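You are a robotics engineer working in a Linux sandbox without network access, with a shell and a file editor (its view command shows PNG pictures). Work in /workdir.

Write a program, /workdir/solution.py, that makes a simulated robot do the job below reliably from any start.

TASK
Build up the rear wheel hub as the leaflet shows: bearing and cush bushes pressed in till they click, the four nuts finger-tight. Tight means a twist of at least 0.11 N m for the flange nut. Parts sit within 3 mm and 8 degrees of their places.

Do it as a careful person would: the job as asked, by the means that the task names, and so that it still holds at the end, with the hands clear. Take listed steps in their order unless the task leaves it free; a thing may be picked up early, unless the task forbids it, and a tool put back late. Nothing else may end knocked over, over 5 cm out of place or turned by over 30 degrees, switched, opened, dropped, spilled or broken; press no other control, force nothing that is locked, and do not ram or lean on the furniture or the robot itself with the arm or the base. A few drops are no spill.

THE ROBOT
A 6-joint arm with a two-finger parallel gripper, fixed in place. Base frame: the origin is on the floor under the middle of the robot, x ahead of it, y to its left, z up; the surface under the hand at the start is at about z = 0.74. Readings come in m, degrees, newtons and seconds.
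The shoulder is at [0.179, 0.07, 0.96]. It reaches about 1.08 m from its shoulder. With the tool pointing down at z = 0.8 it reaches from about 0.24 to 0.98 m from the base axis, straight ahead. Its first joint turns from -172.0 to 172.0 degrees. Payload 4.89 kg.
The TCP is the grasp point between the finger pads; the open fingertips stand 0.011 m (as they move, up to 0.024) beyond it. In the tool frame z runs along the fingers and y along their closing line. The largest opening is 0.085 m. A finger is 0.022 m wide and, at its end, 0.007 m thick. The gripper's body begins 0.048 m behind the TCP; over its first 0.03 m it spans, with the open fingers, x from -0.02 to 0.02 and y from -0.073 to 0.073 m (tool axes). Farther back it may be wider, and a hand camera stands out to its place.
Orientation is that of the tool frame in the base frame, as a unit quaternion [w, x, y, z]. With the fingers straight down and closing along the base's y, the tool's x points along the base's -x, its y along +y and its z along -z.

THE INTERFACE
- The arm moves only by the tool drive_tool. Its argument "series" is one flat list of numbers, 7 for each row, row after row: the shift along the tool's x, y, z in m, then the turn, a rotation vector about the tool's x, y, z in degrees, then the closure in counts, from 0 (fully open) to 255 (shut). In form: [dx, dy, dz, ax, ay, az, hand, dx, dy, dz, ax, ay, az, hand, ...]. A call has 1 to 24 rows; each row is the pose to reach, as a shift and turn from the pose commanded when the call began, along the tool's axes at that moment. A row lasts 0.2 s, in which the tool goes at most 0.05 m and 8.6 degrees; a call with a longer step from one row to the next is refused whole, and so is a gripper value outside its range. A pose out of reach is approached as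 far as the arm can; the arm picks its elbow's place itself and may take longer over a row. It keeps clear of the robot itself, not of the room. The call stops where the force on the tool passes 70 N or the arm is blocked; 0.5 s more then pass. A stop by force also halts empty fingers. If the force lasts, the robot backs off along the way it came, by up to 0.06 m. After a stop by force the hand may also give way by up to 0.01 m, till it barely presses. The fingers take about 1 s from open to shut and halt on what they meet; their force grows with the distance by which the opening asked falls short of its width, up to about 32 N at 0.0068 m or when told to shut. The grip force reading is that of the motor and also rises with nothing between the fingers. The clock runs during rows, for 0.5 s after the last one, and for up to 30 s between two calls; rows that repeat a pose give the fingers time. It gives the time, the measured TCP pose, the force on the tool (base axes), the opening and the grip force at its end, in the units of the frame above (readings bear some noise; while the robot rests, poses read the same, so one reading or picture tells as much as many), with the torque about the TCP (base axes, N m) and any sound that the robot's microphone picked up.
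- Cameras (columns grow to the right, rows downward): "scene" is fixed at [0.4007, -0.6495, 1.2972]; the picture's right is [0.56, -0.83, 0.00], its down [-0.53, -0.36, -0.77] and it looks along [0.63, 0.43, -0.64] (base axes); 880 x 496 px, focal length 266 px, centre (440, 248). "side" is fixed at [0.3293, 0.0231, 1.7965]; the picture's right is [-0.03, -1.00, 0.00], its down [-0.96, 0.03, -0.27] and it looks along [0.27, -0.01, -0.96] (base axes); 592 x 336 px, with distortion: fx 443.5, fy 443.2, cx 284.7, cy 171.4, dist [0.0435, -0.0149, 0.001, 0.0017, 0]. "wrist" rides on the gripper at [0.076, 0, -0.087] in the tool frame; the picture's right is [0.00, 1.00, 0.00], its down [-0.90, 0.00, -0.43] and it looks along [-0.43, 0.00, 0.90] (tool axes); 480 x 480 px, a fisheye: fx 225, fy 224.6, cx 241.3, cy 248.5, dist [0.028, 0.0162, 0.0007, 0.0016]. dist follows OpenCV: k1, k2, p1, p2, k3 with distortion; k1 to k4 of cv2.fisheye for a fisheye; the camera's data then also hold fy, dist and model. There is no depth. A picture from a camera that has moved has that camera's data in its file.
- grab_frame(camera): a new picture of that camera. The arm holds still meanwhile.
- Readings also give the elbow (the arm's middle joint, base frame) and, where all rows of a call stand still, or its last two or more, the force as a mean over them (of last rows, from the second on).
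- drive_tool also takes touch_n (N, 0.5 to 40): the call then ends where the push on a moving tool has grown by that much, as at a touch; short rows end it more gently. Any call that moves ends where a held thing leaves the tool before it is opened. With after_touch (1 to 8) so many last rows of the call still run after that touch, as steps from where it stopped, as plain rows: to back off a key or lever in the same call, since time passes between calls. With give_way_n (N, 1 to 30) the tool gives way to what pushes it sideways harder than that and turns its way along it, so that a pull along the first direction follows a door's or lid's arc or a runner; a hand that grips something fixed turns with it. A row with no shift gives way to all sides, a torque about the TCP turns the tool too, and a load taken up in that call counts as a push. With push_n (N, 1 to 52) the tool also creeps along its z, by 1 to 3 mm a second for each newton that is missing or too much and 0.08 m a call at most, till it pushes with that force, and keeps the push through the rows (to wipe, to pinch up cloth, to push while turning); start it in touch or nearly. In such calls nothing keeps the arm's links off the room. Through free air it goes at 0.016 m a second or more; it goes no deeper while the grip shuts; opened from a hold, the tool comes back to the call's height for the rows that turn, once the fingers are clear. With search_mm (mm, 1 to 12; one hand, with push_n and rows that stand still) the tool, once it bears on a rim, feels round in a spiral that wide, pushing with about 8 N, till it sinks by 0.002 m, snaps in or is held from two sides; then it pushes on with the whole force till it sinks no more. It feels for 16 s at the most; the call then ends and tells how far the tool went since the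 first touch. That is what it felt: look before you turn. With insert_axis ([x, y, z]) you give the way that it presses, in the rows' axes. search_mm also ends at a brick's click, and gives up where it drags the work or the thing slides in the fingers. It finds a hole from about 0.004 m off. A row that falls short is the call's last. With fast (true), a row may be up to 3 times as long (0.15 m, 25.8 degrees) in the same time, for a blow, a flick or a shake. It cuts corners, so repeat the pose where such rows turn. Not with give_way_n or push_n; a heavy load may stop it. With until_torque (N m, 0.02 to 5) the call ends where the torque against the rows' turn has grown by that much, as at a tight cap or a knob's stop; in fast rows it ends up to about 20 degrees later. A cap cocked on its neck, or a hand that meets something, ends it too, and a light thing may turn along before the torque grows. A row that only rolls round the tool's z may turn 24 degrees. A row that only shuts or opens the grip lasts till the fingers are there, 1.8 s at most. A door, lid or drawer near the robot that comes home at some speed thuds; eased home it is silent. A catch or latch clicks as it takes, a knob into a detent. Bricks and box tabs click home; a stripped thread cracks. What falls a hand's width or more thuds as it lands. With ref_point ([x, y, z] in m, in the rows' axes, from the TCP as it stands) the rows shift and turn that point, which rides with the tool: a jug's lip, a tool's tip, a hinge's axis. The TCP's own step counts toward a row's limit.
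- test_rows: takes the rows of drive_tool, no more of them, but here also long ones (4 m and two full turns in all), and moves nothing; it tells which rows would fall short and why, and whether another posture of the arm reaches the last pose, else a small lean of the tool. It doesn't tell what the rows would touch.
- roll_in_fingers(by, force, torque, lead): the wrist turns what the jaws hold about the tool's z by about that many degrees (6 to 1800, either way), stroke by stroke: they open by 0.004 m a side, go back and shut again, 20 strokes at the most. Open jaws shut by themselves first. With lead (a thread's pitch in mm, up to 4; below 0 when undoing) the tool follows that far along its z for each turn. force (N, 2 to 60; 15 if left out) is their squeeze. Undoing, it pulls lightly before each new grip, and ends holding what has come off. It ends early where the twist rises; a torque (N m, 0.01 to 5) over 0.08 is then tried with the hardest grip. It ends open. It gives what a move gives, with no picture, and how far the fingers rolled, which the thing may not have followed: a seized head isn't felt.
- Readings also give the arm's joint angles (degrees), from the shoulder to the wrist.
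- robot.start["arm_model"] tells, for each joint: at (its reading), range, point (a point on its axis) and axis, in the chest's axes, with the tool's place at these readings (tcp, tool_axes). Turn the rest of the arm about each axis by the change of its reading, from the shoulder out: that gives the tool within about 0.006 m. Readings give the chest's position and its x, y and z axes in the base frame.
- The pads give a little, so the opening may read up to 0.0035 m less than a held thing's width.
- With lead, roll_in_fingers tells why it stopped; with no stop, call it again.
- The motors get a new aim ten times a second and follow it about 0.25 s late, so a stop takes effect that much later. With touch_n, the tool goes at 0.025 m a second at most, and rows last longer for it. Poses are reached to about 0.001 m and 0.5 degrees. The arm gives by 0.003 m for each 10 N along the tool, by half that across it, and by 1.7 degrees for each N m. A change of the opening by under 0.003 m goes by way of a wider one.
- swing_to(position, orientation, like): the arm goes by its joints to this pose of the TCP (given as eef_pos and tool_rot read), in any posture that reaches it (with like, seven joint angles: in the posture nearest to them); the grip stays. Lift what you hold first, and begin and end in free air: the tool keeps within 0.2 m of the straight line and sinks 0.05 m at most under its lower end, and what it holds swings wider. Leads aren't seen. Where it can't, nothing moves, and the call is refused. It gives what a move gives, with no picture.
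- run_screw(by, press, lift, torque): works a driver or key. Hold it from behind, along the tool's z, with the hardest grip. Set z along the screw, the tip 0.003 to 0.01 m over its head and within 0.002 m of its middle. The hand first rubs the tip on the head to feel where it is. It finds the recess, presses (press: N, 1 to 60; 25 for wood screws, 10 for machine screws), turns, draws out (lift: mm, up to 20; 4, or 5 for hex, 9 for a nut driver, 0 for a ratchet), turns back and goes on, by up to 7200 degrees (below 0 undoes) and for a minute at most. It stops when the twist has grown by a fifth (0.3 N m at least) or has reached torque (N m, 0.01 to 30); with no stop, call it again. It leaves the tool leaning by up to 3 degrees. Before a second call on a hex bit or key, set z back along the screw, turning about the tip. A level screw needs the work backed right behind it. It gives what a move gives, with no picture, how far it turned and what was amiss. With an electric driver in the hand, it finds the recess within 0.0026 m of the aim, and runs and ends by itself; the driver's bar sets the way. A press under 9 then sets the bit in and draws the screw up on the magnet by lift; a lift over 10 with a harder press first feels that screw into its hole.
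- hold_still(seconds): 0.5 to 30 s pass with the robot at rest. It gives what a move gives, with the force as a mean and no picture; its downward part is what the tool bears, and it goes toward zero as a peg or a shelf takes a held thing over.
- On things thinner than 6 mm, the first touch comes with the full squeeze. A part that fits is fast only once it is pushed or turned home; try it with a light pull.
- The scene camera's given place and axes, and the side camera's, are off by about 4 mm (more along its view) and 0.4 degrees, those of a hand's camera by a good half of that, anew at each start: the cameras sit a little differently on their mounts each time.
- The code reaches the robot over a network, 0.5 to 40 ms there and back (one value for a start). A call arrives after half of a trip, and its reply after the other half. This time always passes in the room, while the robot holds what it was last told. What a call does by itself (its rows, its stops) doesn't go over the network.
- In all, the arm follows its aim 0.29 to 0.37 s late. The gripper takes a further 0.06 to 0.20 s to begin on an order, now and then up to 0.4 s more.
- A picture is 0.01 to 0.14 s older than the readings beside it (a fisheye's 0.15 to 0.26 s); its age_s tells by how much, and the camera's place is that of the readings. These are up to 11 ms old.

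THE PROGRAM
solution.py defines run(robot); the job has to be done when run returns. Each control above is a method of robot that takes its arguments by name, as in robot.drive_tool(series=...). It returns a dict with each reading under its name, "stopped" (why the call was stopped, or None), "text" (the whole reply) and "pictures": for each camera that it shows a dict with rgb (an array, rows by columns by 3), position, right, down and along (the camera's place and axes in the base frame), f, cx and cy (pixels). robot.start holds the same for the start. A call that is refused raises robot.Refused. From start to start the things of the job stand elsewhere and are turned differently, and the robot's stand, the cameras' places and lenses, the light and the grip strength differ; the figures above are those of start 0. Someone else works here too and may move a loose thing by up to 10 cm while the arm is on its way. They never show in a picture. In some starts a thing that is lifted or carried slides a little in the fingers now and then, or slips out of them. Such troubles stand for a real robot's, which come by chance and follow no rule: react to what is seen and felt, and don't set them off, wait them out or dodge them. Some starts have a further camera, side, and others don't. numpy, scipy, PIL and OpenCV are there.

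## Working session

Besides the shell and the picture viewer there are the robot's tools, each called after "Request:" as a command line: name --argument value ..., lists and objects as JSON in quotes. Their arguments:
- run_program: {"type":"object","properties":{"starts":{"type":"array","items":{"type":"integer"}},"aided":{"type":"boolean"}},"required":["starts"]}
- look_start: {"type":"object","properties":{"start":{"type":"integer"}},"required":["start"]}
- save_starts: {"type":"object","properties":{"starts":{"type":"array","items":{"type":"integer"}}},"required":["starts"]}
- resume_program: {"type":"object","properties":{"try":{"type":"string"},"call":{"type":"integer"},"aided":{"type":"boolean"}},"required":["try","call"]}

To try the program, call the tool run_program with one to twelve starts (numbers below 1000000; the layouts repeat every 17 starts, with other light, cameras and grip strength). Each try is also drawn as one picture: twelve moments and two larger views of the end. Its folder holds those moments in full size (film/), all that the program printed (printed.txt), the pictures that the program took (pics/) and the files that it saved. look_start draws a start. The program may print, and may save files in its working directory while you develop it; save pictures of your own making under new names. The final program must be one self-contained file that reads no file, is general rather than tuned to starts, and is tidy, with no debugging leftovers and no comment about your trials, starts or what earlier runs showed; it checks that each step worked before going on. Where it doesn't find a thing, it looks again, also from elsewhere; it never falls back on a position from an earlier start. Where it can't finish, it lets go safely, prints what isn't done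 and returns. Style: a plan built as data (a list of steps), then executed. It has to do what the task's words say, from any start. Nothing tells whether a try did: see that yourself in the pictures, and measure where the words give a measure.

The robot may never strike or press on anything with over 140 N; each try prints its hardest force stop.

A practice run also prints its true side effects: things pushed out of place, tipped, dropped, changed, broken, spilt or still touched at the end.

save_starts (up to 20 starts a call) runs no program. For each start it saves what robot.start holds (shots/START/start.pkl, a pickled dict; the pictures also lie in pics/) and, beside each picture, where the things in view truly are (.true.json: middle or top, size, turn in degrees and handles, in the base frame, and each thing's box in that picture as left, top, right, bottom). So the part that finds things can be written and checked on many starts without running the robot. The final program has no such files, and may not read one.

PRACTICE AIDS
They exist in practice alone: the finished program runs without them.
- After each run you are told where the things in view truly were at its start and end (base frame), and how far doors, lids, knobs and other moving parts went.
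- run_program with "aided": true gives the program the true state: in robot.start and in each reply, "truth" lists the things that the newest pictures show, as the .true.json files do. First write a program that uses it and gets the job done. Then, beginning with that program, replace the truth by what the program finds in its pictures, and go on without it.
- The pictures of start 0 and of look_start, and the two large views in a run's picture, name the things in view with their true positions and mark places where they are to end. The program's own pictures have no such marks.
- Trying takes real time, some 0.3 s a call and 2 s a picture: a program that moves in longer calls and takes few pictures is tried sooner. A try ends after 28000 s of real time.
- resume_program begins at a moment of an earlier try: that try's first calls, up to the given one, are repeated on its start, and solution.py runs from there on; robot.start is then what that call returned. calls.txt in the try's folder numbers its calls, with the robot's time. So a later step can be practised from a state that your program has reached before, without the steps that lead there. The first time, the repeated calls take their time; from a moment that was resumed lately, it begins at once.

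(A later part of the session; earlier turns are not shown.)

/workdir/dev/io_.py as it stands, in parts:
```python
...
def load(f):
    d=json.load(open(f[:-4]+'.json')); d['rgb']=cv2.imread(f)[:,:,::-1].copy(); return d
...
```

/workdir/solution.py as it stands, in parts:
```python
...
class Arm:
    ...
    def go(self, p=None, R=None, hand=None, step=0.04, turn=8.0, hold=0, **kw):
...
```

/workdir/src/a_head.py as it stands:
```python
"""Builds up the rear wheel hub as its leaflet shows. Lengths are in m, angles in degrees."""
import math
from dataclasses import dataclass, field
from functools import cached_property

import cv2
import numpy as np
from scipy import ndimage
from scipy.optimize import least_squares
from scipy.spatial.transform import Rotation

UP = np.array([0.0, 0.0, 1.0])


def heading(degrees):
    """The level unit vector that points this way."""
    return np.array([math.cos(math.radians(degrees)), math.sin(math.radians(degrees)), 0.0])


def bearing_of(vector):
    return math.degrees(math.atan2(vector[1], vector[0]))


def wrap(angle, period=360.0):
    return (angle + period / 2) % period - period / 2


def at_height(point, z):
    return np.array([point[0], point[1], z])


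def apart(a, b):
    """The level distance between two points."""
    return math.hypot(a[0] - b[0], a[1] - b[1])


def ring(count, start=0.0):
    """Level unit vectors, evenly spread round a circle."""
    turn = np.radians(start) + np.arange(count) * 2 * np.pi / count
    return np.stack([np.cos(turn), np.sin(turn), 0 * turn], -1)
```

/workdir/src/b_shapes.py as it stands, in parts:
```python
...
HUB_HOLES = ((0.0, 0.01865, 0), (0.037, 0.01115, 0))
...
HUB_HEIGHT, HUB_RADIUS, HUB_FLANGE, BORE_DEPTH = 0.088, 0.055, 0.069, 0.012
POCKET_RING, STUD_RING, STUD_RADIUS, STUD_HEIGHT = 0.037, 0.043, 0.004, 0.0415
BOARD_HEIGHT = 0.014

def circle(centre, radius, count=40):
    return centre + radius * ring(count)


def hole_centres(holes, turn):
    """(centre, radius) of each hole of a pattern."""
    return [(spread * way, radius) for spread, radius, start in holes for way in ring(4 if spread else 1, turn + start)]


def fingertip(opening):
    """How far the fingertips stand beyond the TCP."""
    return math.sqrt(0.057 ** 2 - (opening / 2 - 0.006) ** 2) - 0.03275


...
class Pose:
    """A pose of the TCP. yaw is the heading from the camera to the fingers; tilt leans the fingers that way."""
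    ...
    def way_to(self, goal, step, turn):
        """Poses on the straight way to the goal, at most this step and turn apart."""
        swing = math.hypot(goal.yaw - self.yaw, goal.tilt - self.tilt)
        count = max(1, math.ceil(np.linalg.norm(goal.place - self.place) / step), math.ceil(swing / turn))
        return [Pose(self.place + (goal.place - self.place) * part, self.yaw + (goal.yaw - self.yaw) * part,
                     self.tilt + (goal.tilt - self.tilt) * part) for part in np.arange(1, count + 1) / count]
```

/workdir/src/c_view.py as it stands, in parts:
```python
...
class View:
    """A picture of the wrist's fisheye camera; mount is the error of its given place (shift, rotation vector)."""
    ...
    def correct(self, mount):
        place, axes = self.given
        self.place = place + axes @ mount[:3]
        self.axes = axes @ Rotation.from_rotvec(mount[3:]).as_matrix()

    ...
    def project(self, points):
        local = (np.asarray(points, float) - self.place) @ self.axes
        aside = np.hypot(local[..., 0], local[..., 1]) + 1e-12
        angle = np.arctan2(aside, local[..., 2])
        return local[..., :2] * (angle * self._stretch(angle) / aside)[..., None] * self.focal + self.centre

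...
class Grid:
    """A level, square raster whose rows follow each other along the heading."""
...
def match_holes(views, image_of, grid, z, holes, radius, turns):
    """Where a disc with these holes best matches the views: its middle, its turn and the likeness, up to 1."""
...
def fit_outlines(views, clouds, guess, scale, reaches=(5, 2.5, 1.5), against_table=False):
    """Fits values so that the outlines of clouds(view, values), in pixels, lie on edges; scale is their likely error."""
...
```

View /workdir/v/a.png

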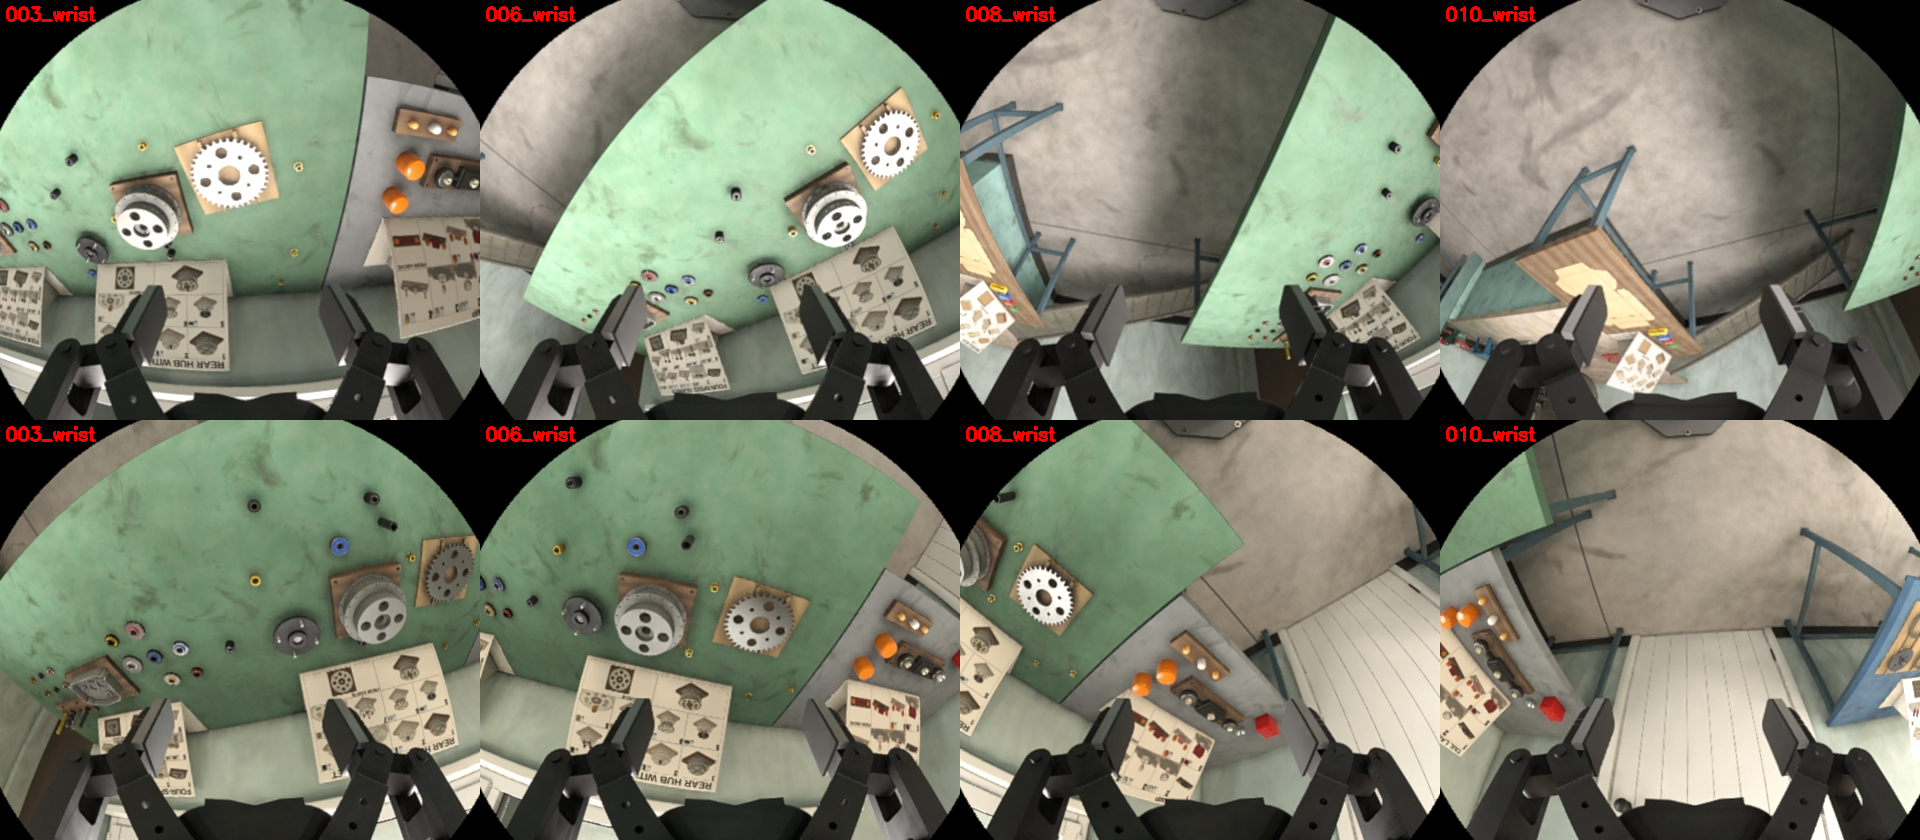

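View /workdir/v/b.png

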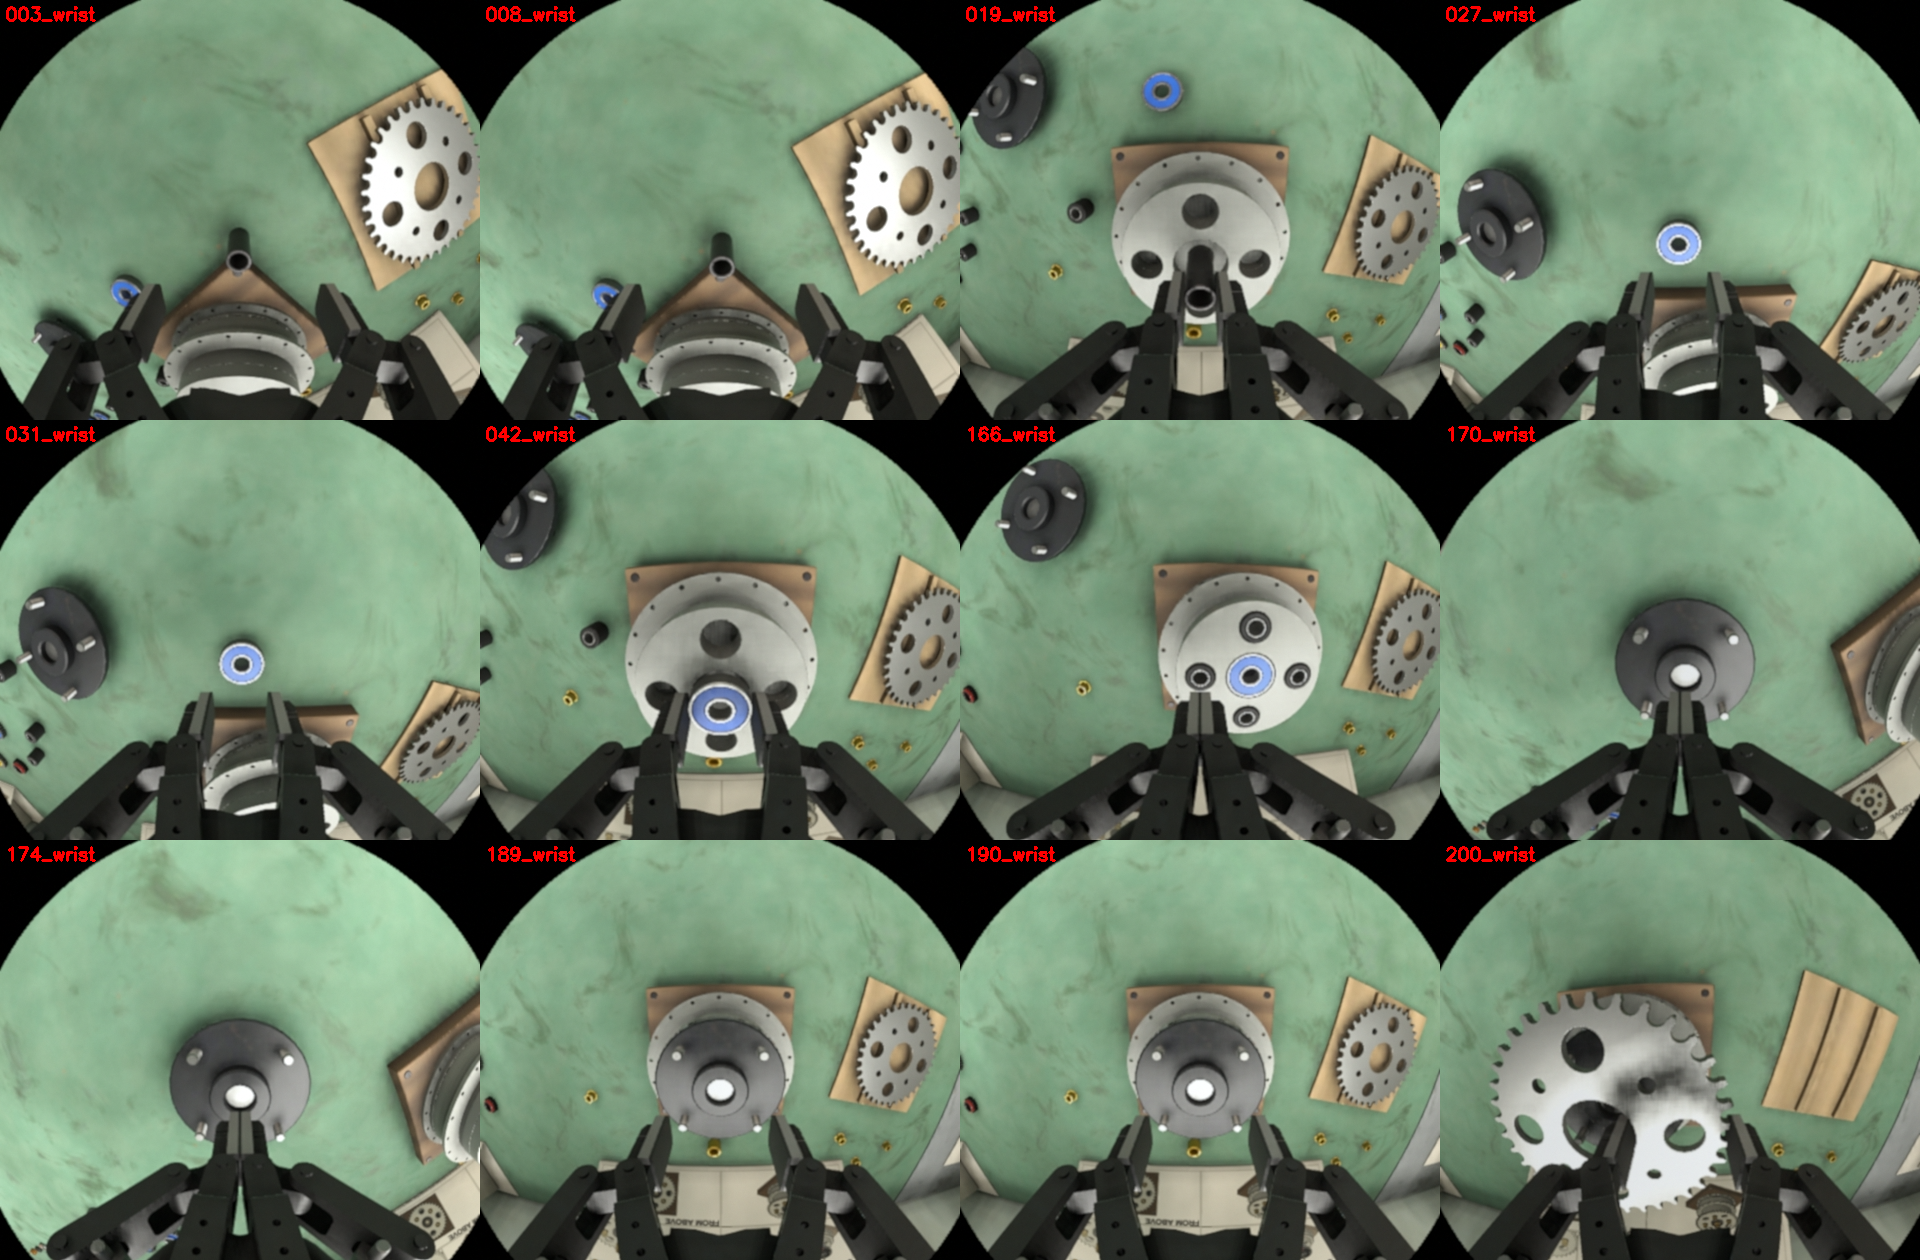

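```bash
cd /workdir && python3 - <<'E'
import pickle,numpy as np
for l in range(17):
    s=pickle.load(open(f'shots/{l}/start.pkl','rb'))
    print(l,s['eef_pos'],s['tool_rot'],s['joint angles'], list(s['pictures']))
print(s.keys())
for k,v in s['arm_model'].items(): print(k,v)
print(s["joints allow a turn about the tool's z of"] if "joints allow a turn about the tool's z of" in s else None)
E
cat dev/t1.py; tail -n +125 runs/012_start0/solution.py; head -c 1500 runs/014_start0/calls.txt
```

```text
0 [0.3624, -0.2474, 1.021] [0.0, 0.0, 1.0, 0.0] [-59.3, -15.0, 0.0, 120.9, 105.9, 90.0, -59.3] ['scene', 'wrist', 'side']
1 [0.3414, -0.4679, 1.0794] [0.0, 0.0, 1.0, 0.0] [-73.2, 5.7, 0.0, 93.3, 99.0, 90.0, -73.2] ['scene', 'wrist', 'side']
2 [0.5078, -0.2385, 1.0263] [0.0, 0.0, 1.0, -0.001] [-43.3, 2.0, 0.0, 105.3, 107.3, 90.1, -43.3] ['scene', 'wrist', 'side']
3 [0.3165, -0.4912, 1.1083] [0.0, 0.0, 1.0, 0.0] [-76.4, 6.3, 0.0, 88.4, 94.7, 90.0, -76.4] ['scene', 'wrist', 'side']
4 [0.5385, -0.2261, 1.1221] [0.0, 0.0, 1.0, -0.001] [-39.9, 2.8, 0.0, 90.2, 93.0, 90.0, -40.0] ['scene', 'wrist', 'side']
5 [0.3006, -0.451, 1.0408] [0.0, 0.0, 1.0, 0.0] [-77.1, 2.0, 0.0, 103.1, 105.1, 90.0, -77.1] ['scene', 'wrist', 'side']
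6 [0.04, -0.6116, 1.0337] [0.0, 0.001, 1.0, 0.0] [-104.5, 15.9, 0.0, 87.9, 103.8, 90.0, -104.5] ['scene', 'wrist', 'side']
7 [0.3754, -0.383, 1.0747] [0.0, -0.001, 1.0, 0.0] [-66.2, -1.1, 0.0, 101.2, 100.1, 90.0, -66.3] ['scene', 'wrist', 'side']
8 [0.1983, -0.5586, 1.0962] [0.0, 0.0, 1.0, 0.0] [-89.6, 9.4, 0.0, 86.6, 96.0, 90.0, -89.6] ['scene', 'wrist', 'side']
9 [0.4267, -0.3137, 1.1208] [0.0, 0.0, 1.0, 0.0] [-56.7, -3.8, 0.0, 96.9, 93.1, 90.0, -56.7] ['scene', 'wrist', 'side']
10 [-0.1079, -0.7683, 1.0547] [0.0, 0.0, 1.0, 0.0] [-112.1, 41.8, 0.0, 45.3, 87.1, 90.0, -112.1] ['scene', 'wrist', 'side']
11 [0.4584, -0.0119, 1.0234] [0.0, -0.001, 1.0, 0.0] [-21.4, -13.9, 0.0, 119.7, 105.9, 90.0, -21.4] ['scene', 'wrist', 'side']
12 [0.5905, 0.1143, 1.0227] [0.0, 0.001, 1.0, 0.0] [-2.1, 7.0, 0.0, 100.3, 107.3, 90.0, -2.0] ['scene', 'wrist', 'side']
13 [0.5157, -0.0405, 1.0269] [0.0, -0.001, 1.0, 0.0] [-22.1, -5.1, 0.0, 112.1, 107.0, 90.0, -22.2] ['scene', 'wrist', 'side']
14 [0.5219, -0.2538, 1.0594] [0.0, 0.0, 1.0, 0.0] [-43.5, 3.6, 0.0, 98.6, 102.1, 90.0, -43.5] ['scene', 'wrist', 'side']
15 [0.0547, -0.6074, 1.0933] [0.0, 0.0, 1.0, 0.0] [-103.3, 13.9, 0.0, 81.6, 95.5, 90.0, -103.3] ['scene', 'wrist', 'side']
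16 [0.4691, 0.3725, 1.055] [0.0, 0.0, 1.0, 0.0] [28.3, 7.3, 0.0, 95.1, 102.4, 90.0, 28.3] ['scene', 'wrist', 'side']
dict_keys(['stopped', 'text', 'clock', 'eef_pos', 'tool_rot', 'contact_force', 'torque', 'opening', 'grasp_force', 'joint angles', 'elbow', 'chest position', 'chest axes', 'pictures', 'arm_model'])
at [28.28, 7.3, 0.0, 95.15, 102.42, 89.97, 28.25]
range [[-170.0, 170.0], [-95.0, 112.0], [0.0, 0.0], [2.0, 164.0], [-66.0, 273.0], [-170.0, 170.0], [-175.0, 175.0]]
point [[0.06, 0.0, 0.0], [-0.0054, 0.1215, 0.0], [-0.0054, 0.1215, 0.0], [0.1043, 0.0318, 0.4216], [0.4414, 0.2131, 0.337], [0.3812, 0.3249, 0.337], [0.4692, 0.3723, 0.237]]
axis [[0.0, 0.0, 1.0], [-0.4737, 0.8807, 0.0], [0.0, 0.0, 0.0], [-0.4737, 0.8807, 0.0], [0.4737, -0.8807, 0.0], [-0.8807, -0.4737, 0.0004], [-0.0006, 0.0002, -1.0]]
slides [False, False, False, False, False, False, False]
tcp [0.4691, 0.3723, 0.0949]
tool_axes [[-1.0, -0.0004, 0.0006], [-0.0004, 1.0, 0.0002], [-0.0006, 0.0002, -1.0]]
None
import sys,time; sys.path.insert(0,'dev')
from io_ import *
exec(open('src/a_head.py').read()); exec(open('src/c_view.py').read())
def likeness(view, grid, z, holes, outer):
    pts = grid.points(z)
    grey = np.log(view.sample(pts).mean(-1).clip(0) + 10).astype(np.float32)
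    n = int(outer / grid.cell)
    local = Grid((0, 0), n * grid.cell, grid.cell).points(0)
    disc = (np.linalg.norm(local, axis=-1) < outer).astype(np.float32); disc /= disc.sum()
    mean = cv2.filter2D(grey, -1, disc)
    spread = np.sqrt(np.maximum(cv2.filter2D(grey * grey, -1, disc) - mean ** 2, 0) + 0.003)
    out = []
    for turn in range(0, 90, 15):
        pattern = np.ones_like(disc)
        for R, r, start in holes:
            for c in R * ring(4, turn + start):
                pattern[np.linalg.norm(local - c, axis=-1) < r] = 0
        pattern -= (pattern * disc).sum(); pattern /= np.sqrt((pattern ** 2 * disc).sum())
        out.append(cv2.filter2D(grey, -1, pattern * disc) / spread)
    seen = cv2.erode(view.shows(pts).astype(np.uint8), np.ones((n, n)))
    return np.array(out) * seen
for s in range(17,34):
    run=glob.glob(f'runs/01[78]_start{s}')[0].split('/')[-1]
    t0=time.time()
    V=[View(load(f)) for f in wrist(run)]
    g=Grid((0.55,-0.05),0.8,0.003)
    S=np.array([likeness(v,g,0.828,[(0,0.0186,0),(0.037,0.0112,0)],0.053) for v in V])
    S2=ndimage.maximum_filter(S,size=(1,1,3,3))
    S2=np.sort(S2,0)[-2:].mean(0)
    M=S2.max(0)
    r,c=np.unravel_index(M.argmax(),M.shape); k=S2[:,r,c].argmax()
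    b=M[r,c]; per=S[:,k,r-2:r+3,c-2:c+3].max((1,2))
    M2=M.copy(); M2[max(0,r-15):r+15,max(0,c-15):c+15]=0
    r2,c2=np.unravel_index(M2.argmax(),M2.shape)
    print(s,g.point(r,c,0)[:2].round(3),k*15,'%.2f'%b,per.round(2),'next %.2f'%M2.max(),g.point(r2,c2,0)[:2].round(2),'%.1fs'%(time.time()-t0))
    travel(a, H + [0, 0, z0 + 0.006], R, max(0.91, H[2] + z0 + 0.025))
    exact(a, H + [0, 0, z0 + 0.003], R); a.say(tag + ' above'); a.look()
    sink(a, depth + 0.003, touch_n=4); a.say('down')
def press(a, H, R):
    a.go(H + [0, 0, 0.05]); a.grip(255)
    exact(a, H + [0, 0, 0.045], R)
    sink(a, 0.03, 0.002, touch_n=12); a.say('press')
    a.go(H + [0, 0, 0.06])

def run(robot):
    a = Arm(robot)
    R = down(0)
    pick2(a, 'distance tube', [0.573, 0.119], 0.785 - 0.014, 0.018, -45)
    insert(a, HUB - [0, 0, 0.012], 0.031, 0.018, 0.017, R, 'tube')
    a.grip(counts(0.03))
    pick2(a, 'wheel bearing', [0.532, -0.003], 0.752 - 0.006, 0.037, 0)
    insert(a, HUB, 0.006, 0.037, 0.005, R, 'bearing')
    a.grip(counts(0.05)); press(a, HUB, R)
    for xy, off, yaw in (([0.639, -0.094], [0.037, 0, 0], 40), ([0.632, -0.287], [-0.037, 0, 0], None), ([0.538, -0.29], [0, 0.037, 0], None), ([0.687, -0.324], [0, -0.037, 0], None)):
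        pick2(a, 'cush bush', xy, 0.764 - 0.012, 0.022, yaw)
        insert(a, HUB + off, 0.012, 0.022, 0.0105, R, 'bush')
        a.grip(counts(0.035)); press(a, HUB + off, R)
    t = true(a, 'sprocket carrier', [0.5, -0.16])
    pick2(a, 'sprocket carrier', t['centre'][:2], 0.766, 0.044, (t['yaw'] + 45) % 90 - 45)
    insert(a, HUB + [0, 0, 0.002], 0.026, 0.044, 0.020, R, 'carrier')
    a.grip(counts(0.056)); a.say('released')
    a.go(HUB + [0, 0, 0.09]); a.look()
    print(true(a, 'sprocket carrier', HUB[:2]))
    c = np.array([0.653, 0.2795, 0])
    R1 = down(-10.6)
    mid = 0.0457
    a.hand = counts(0.068)
    g = c + R1[:, 1] * mid + [0, 0, 0.752 + tip(0.053)]
    travel(a, g + [0, 0, 0.02], R1)
    exact(a, g + [0, 0, 0.015], R1)
    sink(a, 0.015, 0.002, touch_n=4); a.say('at grasp')
    a.grip(255); a.say('gripped'); a.go([g[0], g[1], 0.92])
    H = HUB + R[:, 1] * mid; H[2] = 0.854
    travel(a, H + [0, 0, 0.04], R, 0.92)
    print(true(a, 'bright drive sprocket', c[:2]), a.p)
    insert(a, H, -0.002, 0.053, 0.0045, R, 'sprocket'); a.look()
    print(true(a, 'bright drive sprocket', c[:2]))
    a.grip(counts(0.062)); a.say('released'); a.look()
    a.go(H + [0, 0, 0.07]); a.go(HUB + [0, 0, 0.09]); a.look()
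    print(true(a, 'bright drive sprocket', c[:2]))
    pick2(a, 'flange nut', [0.719, -0.157], 0.7445, 0.014)
    a.look()
    S = HUB + [-0.0304, -0.0304, 0.026]
    insert(a, S, 0.0045, 0.014, 0.005, R, 'nut')
    print(true(a, 'flange nut', S[:2]))
    for i in range(4):
        a.last = robot.roll_in_fingers(by=720, force=15, torque=0.16, lead=1.25); a.say('roll'); print(a.last['text'].split('\n')[-3:], a.last['tool_rot'])
        print(true(a, 'flange nut', S[:2]))
1 3.1 s drive_tool
2 4.2 s drive_tool
3 4.2 s grab_frame
4 5.3 s drive_tool
5 6.2 s drive_tool
6 7.5 s drive_tool
7 7.5 s grab_frame
8 9.2 s drive_tool
9 10.1 s drive_tool
10 11.0 s swing_to
11 12.5 s drive_tool
12 13.8 s drive_tool
13 15.7 s drive_tool
14 16.6 s drive_tool
15 17.5 s swing_to
16 17.5 s grab_frame
17 22.2 s drive_tool
18 23.3 s drive_tool
19 24.4 s drive_tool
20 25.9 s drive_tool
21 27.2 s drive_tool
22 27.2 s grab_frame
23 28.4 s drive_tool
24 29.3 s drive_tool
25 30.6 s drive_tool
26 30.6 s grab_frame
27 32.2 s drive_tool
28 33.3 s drive_tool
29 34.2 s swing_to
30 35.5 s drive_tool
31 37.0 s drive_tool
32 38.5 s drive_tool
33 39.6 s drive_tool
34 40.5 s swing_to
35 40.5 s grab_frame
36 42.9 s drive_tool
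37 44.1 s drive_tool
38 45.1 s drive_tool
39 46.8 s drive_tool
40 47.7 s swing_to
41 51.3 s drive_tool
42 52.2 s drive_tool
43 53.1 s drive_tool
44 55.0 s drive_tool
45 56.3 s drive_tool
46 56.3 s grab_frame
47 57.6 s drive_tool
48 58.5 s drive_tool
49 59.6 s drive_tool
50 59.6 s grab_frame
51 61.2 s drive_tool
52 62.4 s drive_tool
53 63.3 s swing_to
54 64.6 s drive_tool
55 66.1 s drive_tool
56 67.8 s drive_tool
57 68.9 s drive_tool
58 69.8 s swing_to
59 69.8 s grab_frame
60 73.3 s drive_tool
61 74.6 s drive_tool
62 75.5 s drive_tool
63 77.0 s drive_tool
64 78.0 s swing_to
65 81.0 s drive_tool
66 81.9 s drive_tool
67 82.8 s drive_tool
68 85.3 s drive_tool
69 86.7 s drive_tool
70 86.7 s grab_frame
71 88.0 s drive_tool
72 88.9 s drive_tool
73 90.0 s drive_tool
```

```bash
cd /workdir && cat > src/d_arm.py <<'E'


# ---------------------------------------------------------------- moving


class Trouble(Exception):
    """Something has not gone as it should."""


class Arm:
    """The robot's controls in terms of poses; clicks counts the catches heard to take, less those heard to let go."""

    def __init__(self, robot):
        self.robot, self.reading = robot, robot.start
        self.closure, self.clicks, self.mount = 0.0, 0, np.zeros(6)

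    def call(self, control, **arguments):
        try:
            self.reading = getattr(self.robot, control)(**arguments)
        except self.robot.Refused as refusal:
            raise Trouble(f"{control} was refused: {refusal}") from refusal
        heard = self.reading.get("heard") or ""
        self.clicks += heard.count("snap") - heard.count("pop")
        return self.reading["stopped"]

    @property
    def place(self):
        return np.array(self.reading["eef_pos"], float)

    @property
    def axes(self):
        return Rotation.from_quat(np.roll(self.reading["tool_rot"], -1)).as_matrix()

    @property
    def opening(self):
        return self.reading["opening"]

    @property
    def pose(self):
        """The pose as measured, with the yaw counted as the wrist is wound."""
        joints = self.reading["joint angles"]
        wound = joints[0] - joints[-1]
        yaw = wound + wrap(bearing_of(self.axes[:, 1]) - 90 - wound)
        return Pose(self.place, yaw, math.degrees(math.asin(self.axes[:, 2] @ heading(yaw))))

    def rows(self, steps):
        """The series for these steps, each a shift and a turn in the tool's axes."""
        return [float(number) for step in steps for number in (*step, self.closure)]

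    def step_to(self, pose):
        turn = Rotation.from_matrix(self.axes.T @ pose.axes).as_rotvec(degrees=True)
        return *((pose.place - self.place) @ self.axes), *turn

    def drive(self, steps, **options):
        return self.call("drive_tool", series=self.rows(steps), **options)

    def reaches(self, *poses):
        return self.robot.test_rows(series=self.rows(map(self.step_to, poses))).get("every row is in reach", False)

    def move(self, *goals, step=0.047):
        """Goes through free air on straight lines and comes to rest."""
        poses = [self.pose]
        for goal in goals:
            poses += poses[-1].way_to(goal, step, 7.8)
        poses = poses[1:] + poses[-1:]
        for first in range(0, len(poses), 22):
            if self.drive(map(self.step_to, poses[first:first + 22])):
                raise Trouble(f"the arm was stopped: {self.reading['stopped']}")

    def settle(self, goal):
        """Takes up a pose close by as exactly as the arm can."""
        self.call("swing_to", position=goal.place.tolist(), like=self.reading["joint angles"],
                  orientation=np.roll(Rotation.from_matrix(goal.axes).as_quat(), 1).tolist())

    def feel(self, distance, force):
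        """Goes ahead slowly till the push has grown by this force; tells whether it has."""
        count = min(24, math.ceil(distance / 0.001))
        return bool(self.drive([(0, 0, distance * (row + 1) / count, 0, 0, 0) for row in range(count)], touch_n=force))

    def set_opening(self, opening):
        """Sets the opening that the next move takes up."""
        self.closure = float(np.clip(255 * (1 - opening / 0.085), 0, 255))

    def grip(self, opening):
        self.set_opening(opening)
        self.drive([np.zeros(6)])

    def look(self):
        return View(self.robot.grab_frame(camera="wrist")["pictures"]["wrist"], self.pose, self.opening, self.mount)

    def look_from(self, *poses):
        self.move(*poses)
        return self.look()
E
cat > src/e_hub.py <<'E'


# ---------------------------------------------------------------- the hub


@dataclass
class Hub:
    """The middle of the hub's top face, and the heading from the bench's front to its back, in line with two pockets."""
    top: np.ndarray
    turn: float

    @property
    def table(self):
        return self.top[2] - HUB_HEIGHT

    def spot(self, back, left, height):
        """A point given from the hub's foot."""
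        return self.top + back * heading(self.turn) + left * heading(self.turn + 90) + (height - HUB_HEIGHT) * UP

    def offsets(self, point):
        """How far a point lies behind the hub, and to its left."""
        return (point - self.top) @ heading(self.turn), (point - self.top) @ heading(self.turn + 90)


def find_hub(arm):
    """Sweeps the room till the hub's holes show, and returns their rough place."""
    level = NOMINAL_TABLE + HUB_HEIGHT
    arm.set_opening(0.085)
    arm.move(Pose(at_height(arm.place, NOMINAL_TABLE + 0.36), arm.pose.yaw))
    for radius, bearings in ((0.55, (-65, -30, 5, 40)), (0.62, (-82, -48, -12, 22, 58))):
        bearings = sorted(bearings, reverse=bearing_of(arm.place) > np.mean(bearings))
        views = [arm.look_from(Pose(at_height(radius * heading(way), NOMINAL_TABLE + 0.36), way, 20)) for way in bearings]
        top, _, likeness = match_holes(views, brightness, Grid((0.45, 0), 0.85, 0.003), level, HUB_HOLES, 0.053, range(0, 90, 15))
        if likeness < 0.6:
            continue
        facing = bearing_of(top)
        view = arm.look_from(Pose(top + 0.2 * UP, facing), Pose(top + 0.11 * UP, facing))
        top, turn, likeness = match_holes([view], brightness, Grid(top, 0.085, 0.001), level, HUB_HOLES, 0.053, range(0, 90, 3))
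        if likeness > 0.5:
            return Hub(top, facing + wrap(turn - facing, 90))
        arm.move(Pose(top + 0.27 * UP, facing))
    raise Trouble("the hub is nowhere to be seen")


def measure_hub(arm, hub):
    """Touches the hub and views it all round, which gives both its place and the error of the camera's mount."""
    arm.set_opening(0)
    beside_pockets = hub.top + POCKET_RING * heading(hub.turn + 135)
    arm.move(Pose(beside_pockets + 0.05 * UP, hub.turn + 45))
    if not arm.feel(0.045, 2):
        raise Trouble("the hub's top is not where it was seen")
    level = arm.place[2] - fingertip(0)
    arm.set_opening(0.085)
    views = [arm.look_from(Pose(at_height(hub.top, level + height), hub.turn + yaw))
             for height, yaws in ((0.075, (45, 120, 40, -40, -120)), (0.15, (-90, 0, 90))) for yaw in yaws]

    def holes(view, values):
        view.correct(values[3:])
        return [view.project(circle(at_height(values, level) + centre, radius)) for centre, radius in hole_centres(HUB_HOLES, values[2])]

    fit = fit_outlines(views, holes, [*hub.top[:2], hub.turn, *np.zeros(6)], [0.002, 0.002, 2, *[0.002] * 3, *[0.005] * 3], (7, 3, 1.5))
    if fit.support < 0.5:
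        raise Trouble("the hub's holes do not show clearly")
    arm.mount = fit.values[3:]
    LOG("hub", fit.support, fit.error)
    return Hub(at_height(fit.values, level), fit.values[2])
E
sed -i 's/^BOARD_HEIGHT = 0.014/BOARD_HEIGHT, NOMINAL_TABLE = 0.014, 0.74/' src/b_shapes.py
cat > dev/collect.py <<'E'

import pickle
np.set_printoptions(precision=4, suppress=True, linewidth=170)
def LOG(*a): print(*[round(float(x),3) if isinstance(x,(float,np.floating)) else x for x in a])
def run(robot):
    arm = Arm(robot)
    hub0 = find_hub(arm)
    hub = measure_hub(arm, hub0)
    print(hub0.top, round(hub0.turn,1), hub.top, round(hub.turn,2), (arm.mount[:3]*1000).round(1), np.degrees(arm.mount[3:]).round(2), arm.reading['clock'])
    views=[]
    for back, left, tilt in ((0.06, 0.3, 10), (-0.14, 0.3, 5), (-0.14, 0, 5), (-0.14, -0.3, 5), (0.06, -0.3, 10), (0.06, 0, 10)):
        p = hub.spot(back, left, 0.29)
        p[:2] *= min(1, 0.88/np.hypot(*p[:2]))
        views.append(arm.look_from(Pose(p, hub.turn, tilt)))
    print(arm.reading['clock'])
    pickle.dump(dict(top=hub.top, turn=hub.turn, mount=arm.mount), open('hub.pkl','wb'))
E
cat src/a_* src/b_* src/c_* src/d_* src/e_* dev/collect.py > solution.py; python3 -c "import solution"
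```

```text
(no output)
```

Request:
run_program --starts '[34,45]'

```text
start 34: the program ran to its end; ended at 59 s after 41 calls; force stops 0; side effects: none; picture: runs/019_start34/film.png
truly, at the start (base frame, m): distance tube middle [0.573, 0.119, 0.762], turned 179.0 degrees; sprocket carrier middle [0.508, -0.167, 0.761], turned 142.0 degrees; bright drive sprocket middle [0.653, 0.279, 0.757], turned -101.0 degrees; axle collar middle [0.8, 0.02, 0.75], turned -29.0 degrees; wheel bearing middle [0.532, -0.003, 0.746], turned 23.0 degrees; cush bush middle [0.632, -0.287, 0.752], turned 141.0 degrees; cush bush middle [0.639, -0.094, 0.752], turned -60.0 degrees; cush bush middle [0.538, -0.29, 0.752], turned 73.0 degrees; cush bush middle [0.687, -0.324, 0.752], turned 177.0 degrees; flange nut middle [0.796, 0.221, 0.746], turned 138.0 degrees; flange nut middle [0.824, 0.332, 0.746], turned 76.0 degrees; flange nut middle [0.854, 0.273, 0.746], turned -118.0 degrees; flange nut middle [0.719, -0.157, 0.746], turned -147.0 degrees
truly, at the end (base frame, m): distance tube middle [0.573, 0.119, 0.762], turned 179.0 degrees; sprocket carrier middle [0.508, -0.167, 0.761], turned 142.0 degrees; bright drive sprocket middle [0.653, 0.279, 0.757], turned -101.0 degrees; axle collar middle [0.8, 0.02, 0.75], turned -29.0 degrees; wheel bearing middle [0.532, -0.003, 0.746], turned 23.0 degrees; cush bush middle [0.632, -0.287, 0.752], turned 141.0 degrees; cush bush middle [0.639, -0.094, 0.752], turned -60.0 degrees; cush bush middle [0.538, -0.29, 0.752], turned 73.0 degrees; cush bush middle [0.687, -0.324, 0.752], turned 177.0 degrees; flange nut middle [0.796, 0.221, 0.746], turned 138.0 degrees; flange nut middle [0.824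, 0.332, 0.746], turned 76.0 degrees; flange nut middle [0.854, 0.273, 0.746], turned -118.0 degrees; flange nut middle [0.719, -0.157, 0.746], turned -147.0 degrees; hub leaflet middle [0.941, 0.03, 0.873], turned -90.0 degrees; sprocket board middle [0.653, 0.279, 0.747], turned -101.0 degrees
hub 0.993 0.198
[0.661 0.029 0.828] 0.0 [0.66   0.0297 0.828 ] -2.68 [ 3.7 -1.9  2.9] [-0.49 -0.95  2.5 ] 44.0
59.1

start 45: the program ran to its end; ended at 63 s after 42 calls; force stops 0; side effects: none; picture: runs/019_start45/film.png
truly, at the start (base frame, m): distance tube middle [0.746, 0.387, 0.762], turned -171.0 degrees; sprocket carrier middle [0.939, 0.215, 0.761], turned -50.0 degrees; bright drive sprocket middle [0.517, 0.397, 0.757], turned -34.0 degrees; axle collar middle [0.777, 0.243, 0.75], turned -64.0 degrees; wheel bearing middle [1.089, 0.239, 0.746], turned -37.0 degrees; cush bush middle [0.688, 0.092, 0.752], turned 174.0 degrees; cush bush middle [0.811, 0.068, 0.752], turned -157.0 degrees; cush bush middle [0.799, 0.417, 0.752], turned 126.0 degrees; cush bush middle [0.796, 0.345, 0.752], turned -89.0 degrees; flange nut middle [0.418, 0.492, 0.746], turned -19.0 degrees; flange nut middle [0.699, 0.74, 0.746], turned 118.0 degrees; flange nut middle [0.587, 0.671, 0.746], turned 7.0 degrees; flange nut middle [0.573, 0.226, 0.746], turned -38.0 degrees; indicator bulb middle [0.184, 0.573, 0.762], turned -45.0 degrees; stop lamp bulb middle [0.145, 0.612, 0.765], turned -45.0 degrees; indicator lens middle [0.23, 0.654, 0.765], turned -45.0 degrees
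truly, at the end (base frame, m): distance tube middle [0.746, 0.387, 0.762], turned -171.0 degrees; sprocket carrier middle [0.939, 0.215, 0.761], turned -50.0 degrees; bright drive sprocket middle [0.517, 0.397, 0.757], turned -34.0 degrees; axle collar middle [0.777, 0.243, 0.75], turned -64.0 degrees; wheel bearing middle [1.089, 0.239, 0.746], turned -37.0 degrees; cush bush middle [0.688, 0.092, 0.752], turned 174.0 degrees; cush bush middle [0.811, 0.068, 0.752], turned -157.0 degrees; cush bush middle [0.799, 0.417, 0.752], turned 126.0 degrees; cush bush middle [0.796, 0.345, 0.752], turned -89.0 degrees; flange nut middle [0.418, 0.492, 0.746], turned -19.0 degrees; flange nut middle [0.699, 0.74, 0.746], turned 118.0 degrees; flange nut middle [0.587, 0.671, 0.746], turned 7.0 degrees; flange nut middle [0.573, 0.226, 0.746], turned -38.0 degrees; hub leaflet middle [0.941, 0.464, 0.873], turned -46.0 degrees; sprocket board middle [0.517, 0.397, 0.747], turned -34.0 degrees
hub 0.892 0.292
[0.694 0.313 0.828] 45.0 [0.693  0.3112 0.8278] 45.34 [-1.4 -0.7 -4.1] [ 0.15  0.26 -0.49] 47.2
62.7
```

```bash
cd /workdir && python3 - <<'E'
s=open('src/e_hub.py').read()
old=s[s.index("    views = [arm.look_from(Pose(at_height(hub.top, level + height)"):s.index("    def holes(view")]
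new='''    hub = Hub(at_height(hub.top, level), hub.turn)
    views = [arm.look_from(Pose(hub.spot(back, left, HUB_HEIGHT + height), hub.turn + yaw)) for back, left, height, yaw in (
        (0, 0, 0.075, 45), (0, 0, 0.075, 120), (0, 0, 0.15, 90), (0, 0.08, 0.12, 0), (0, -0.08, 0.12, 0),
        (0, 0, 0.075, -40), (0, 0, 0.075, -120), (0, -0.06, 0.15, -90), (0, 0, 0.12, -20))]

'''
s=s.replace(old,new)
open('src/e_hub.py','w').write(s)
E
cat src/a_* src/b_* src/c_* src/d_* src/e_* dev/collect.py > solution.py; python3 -c "import solution"
```

```text
(no output)
```

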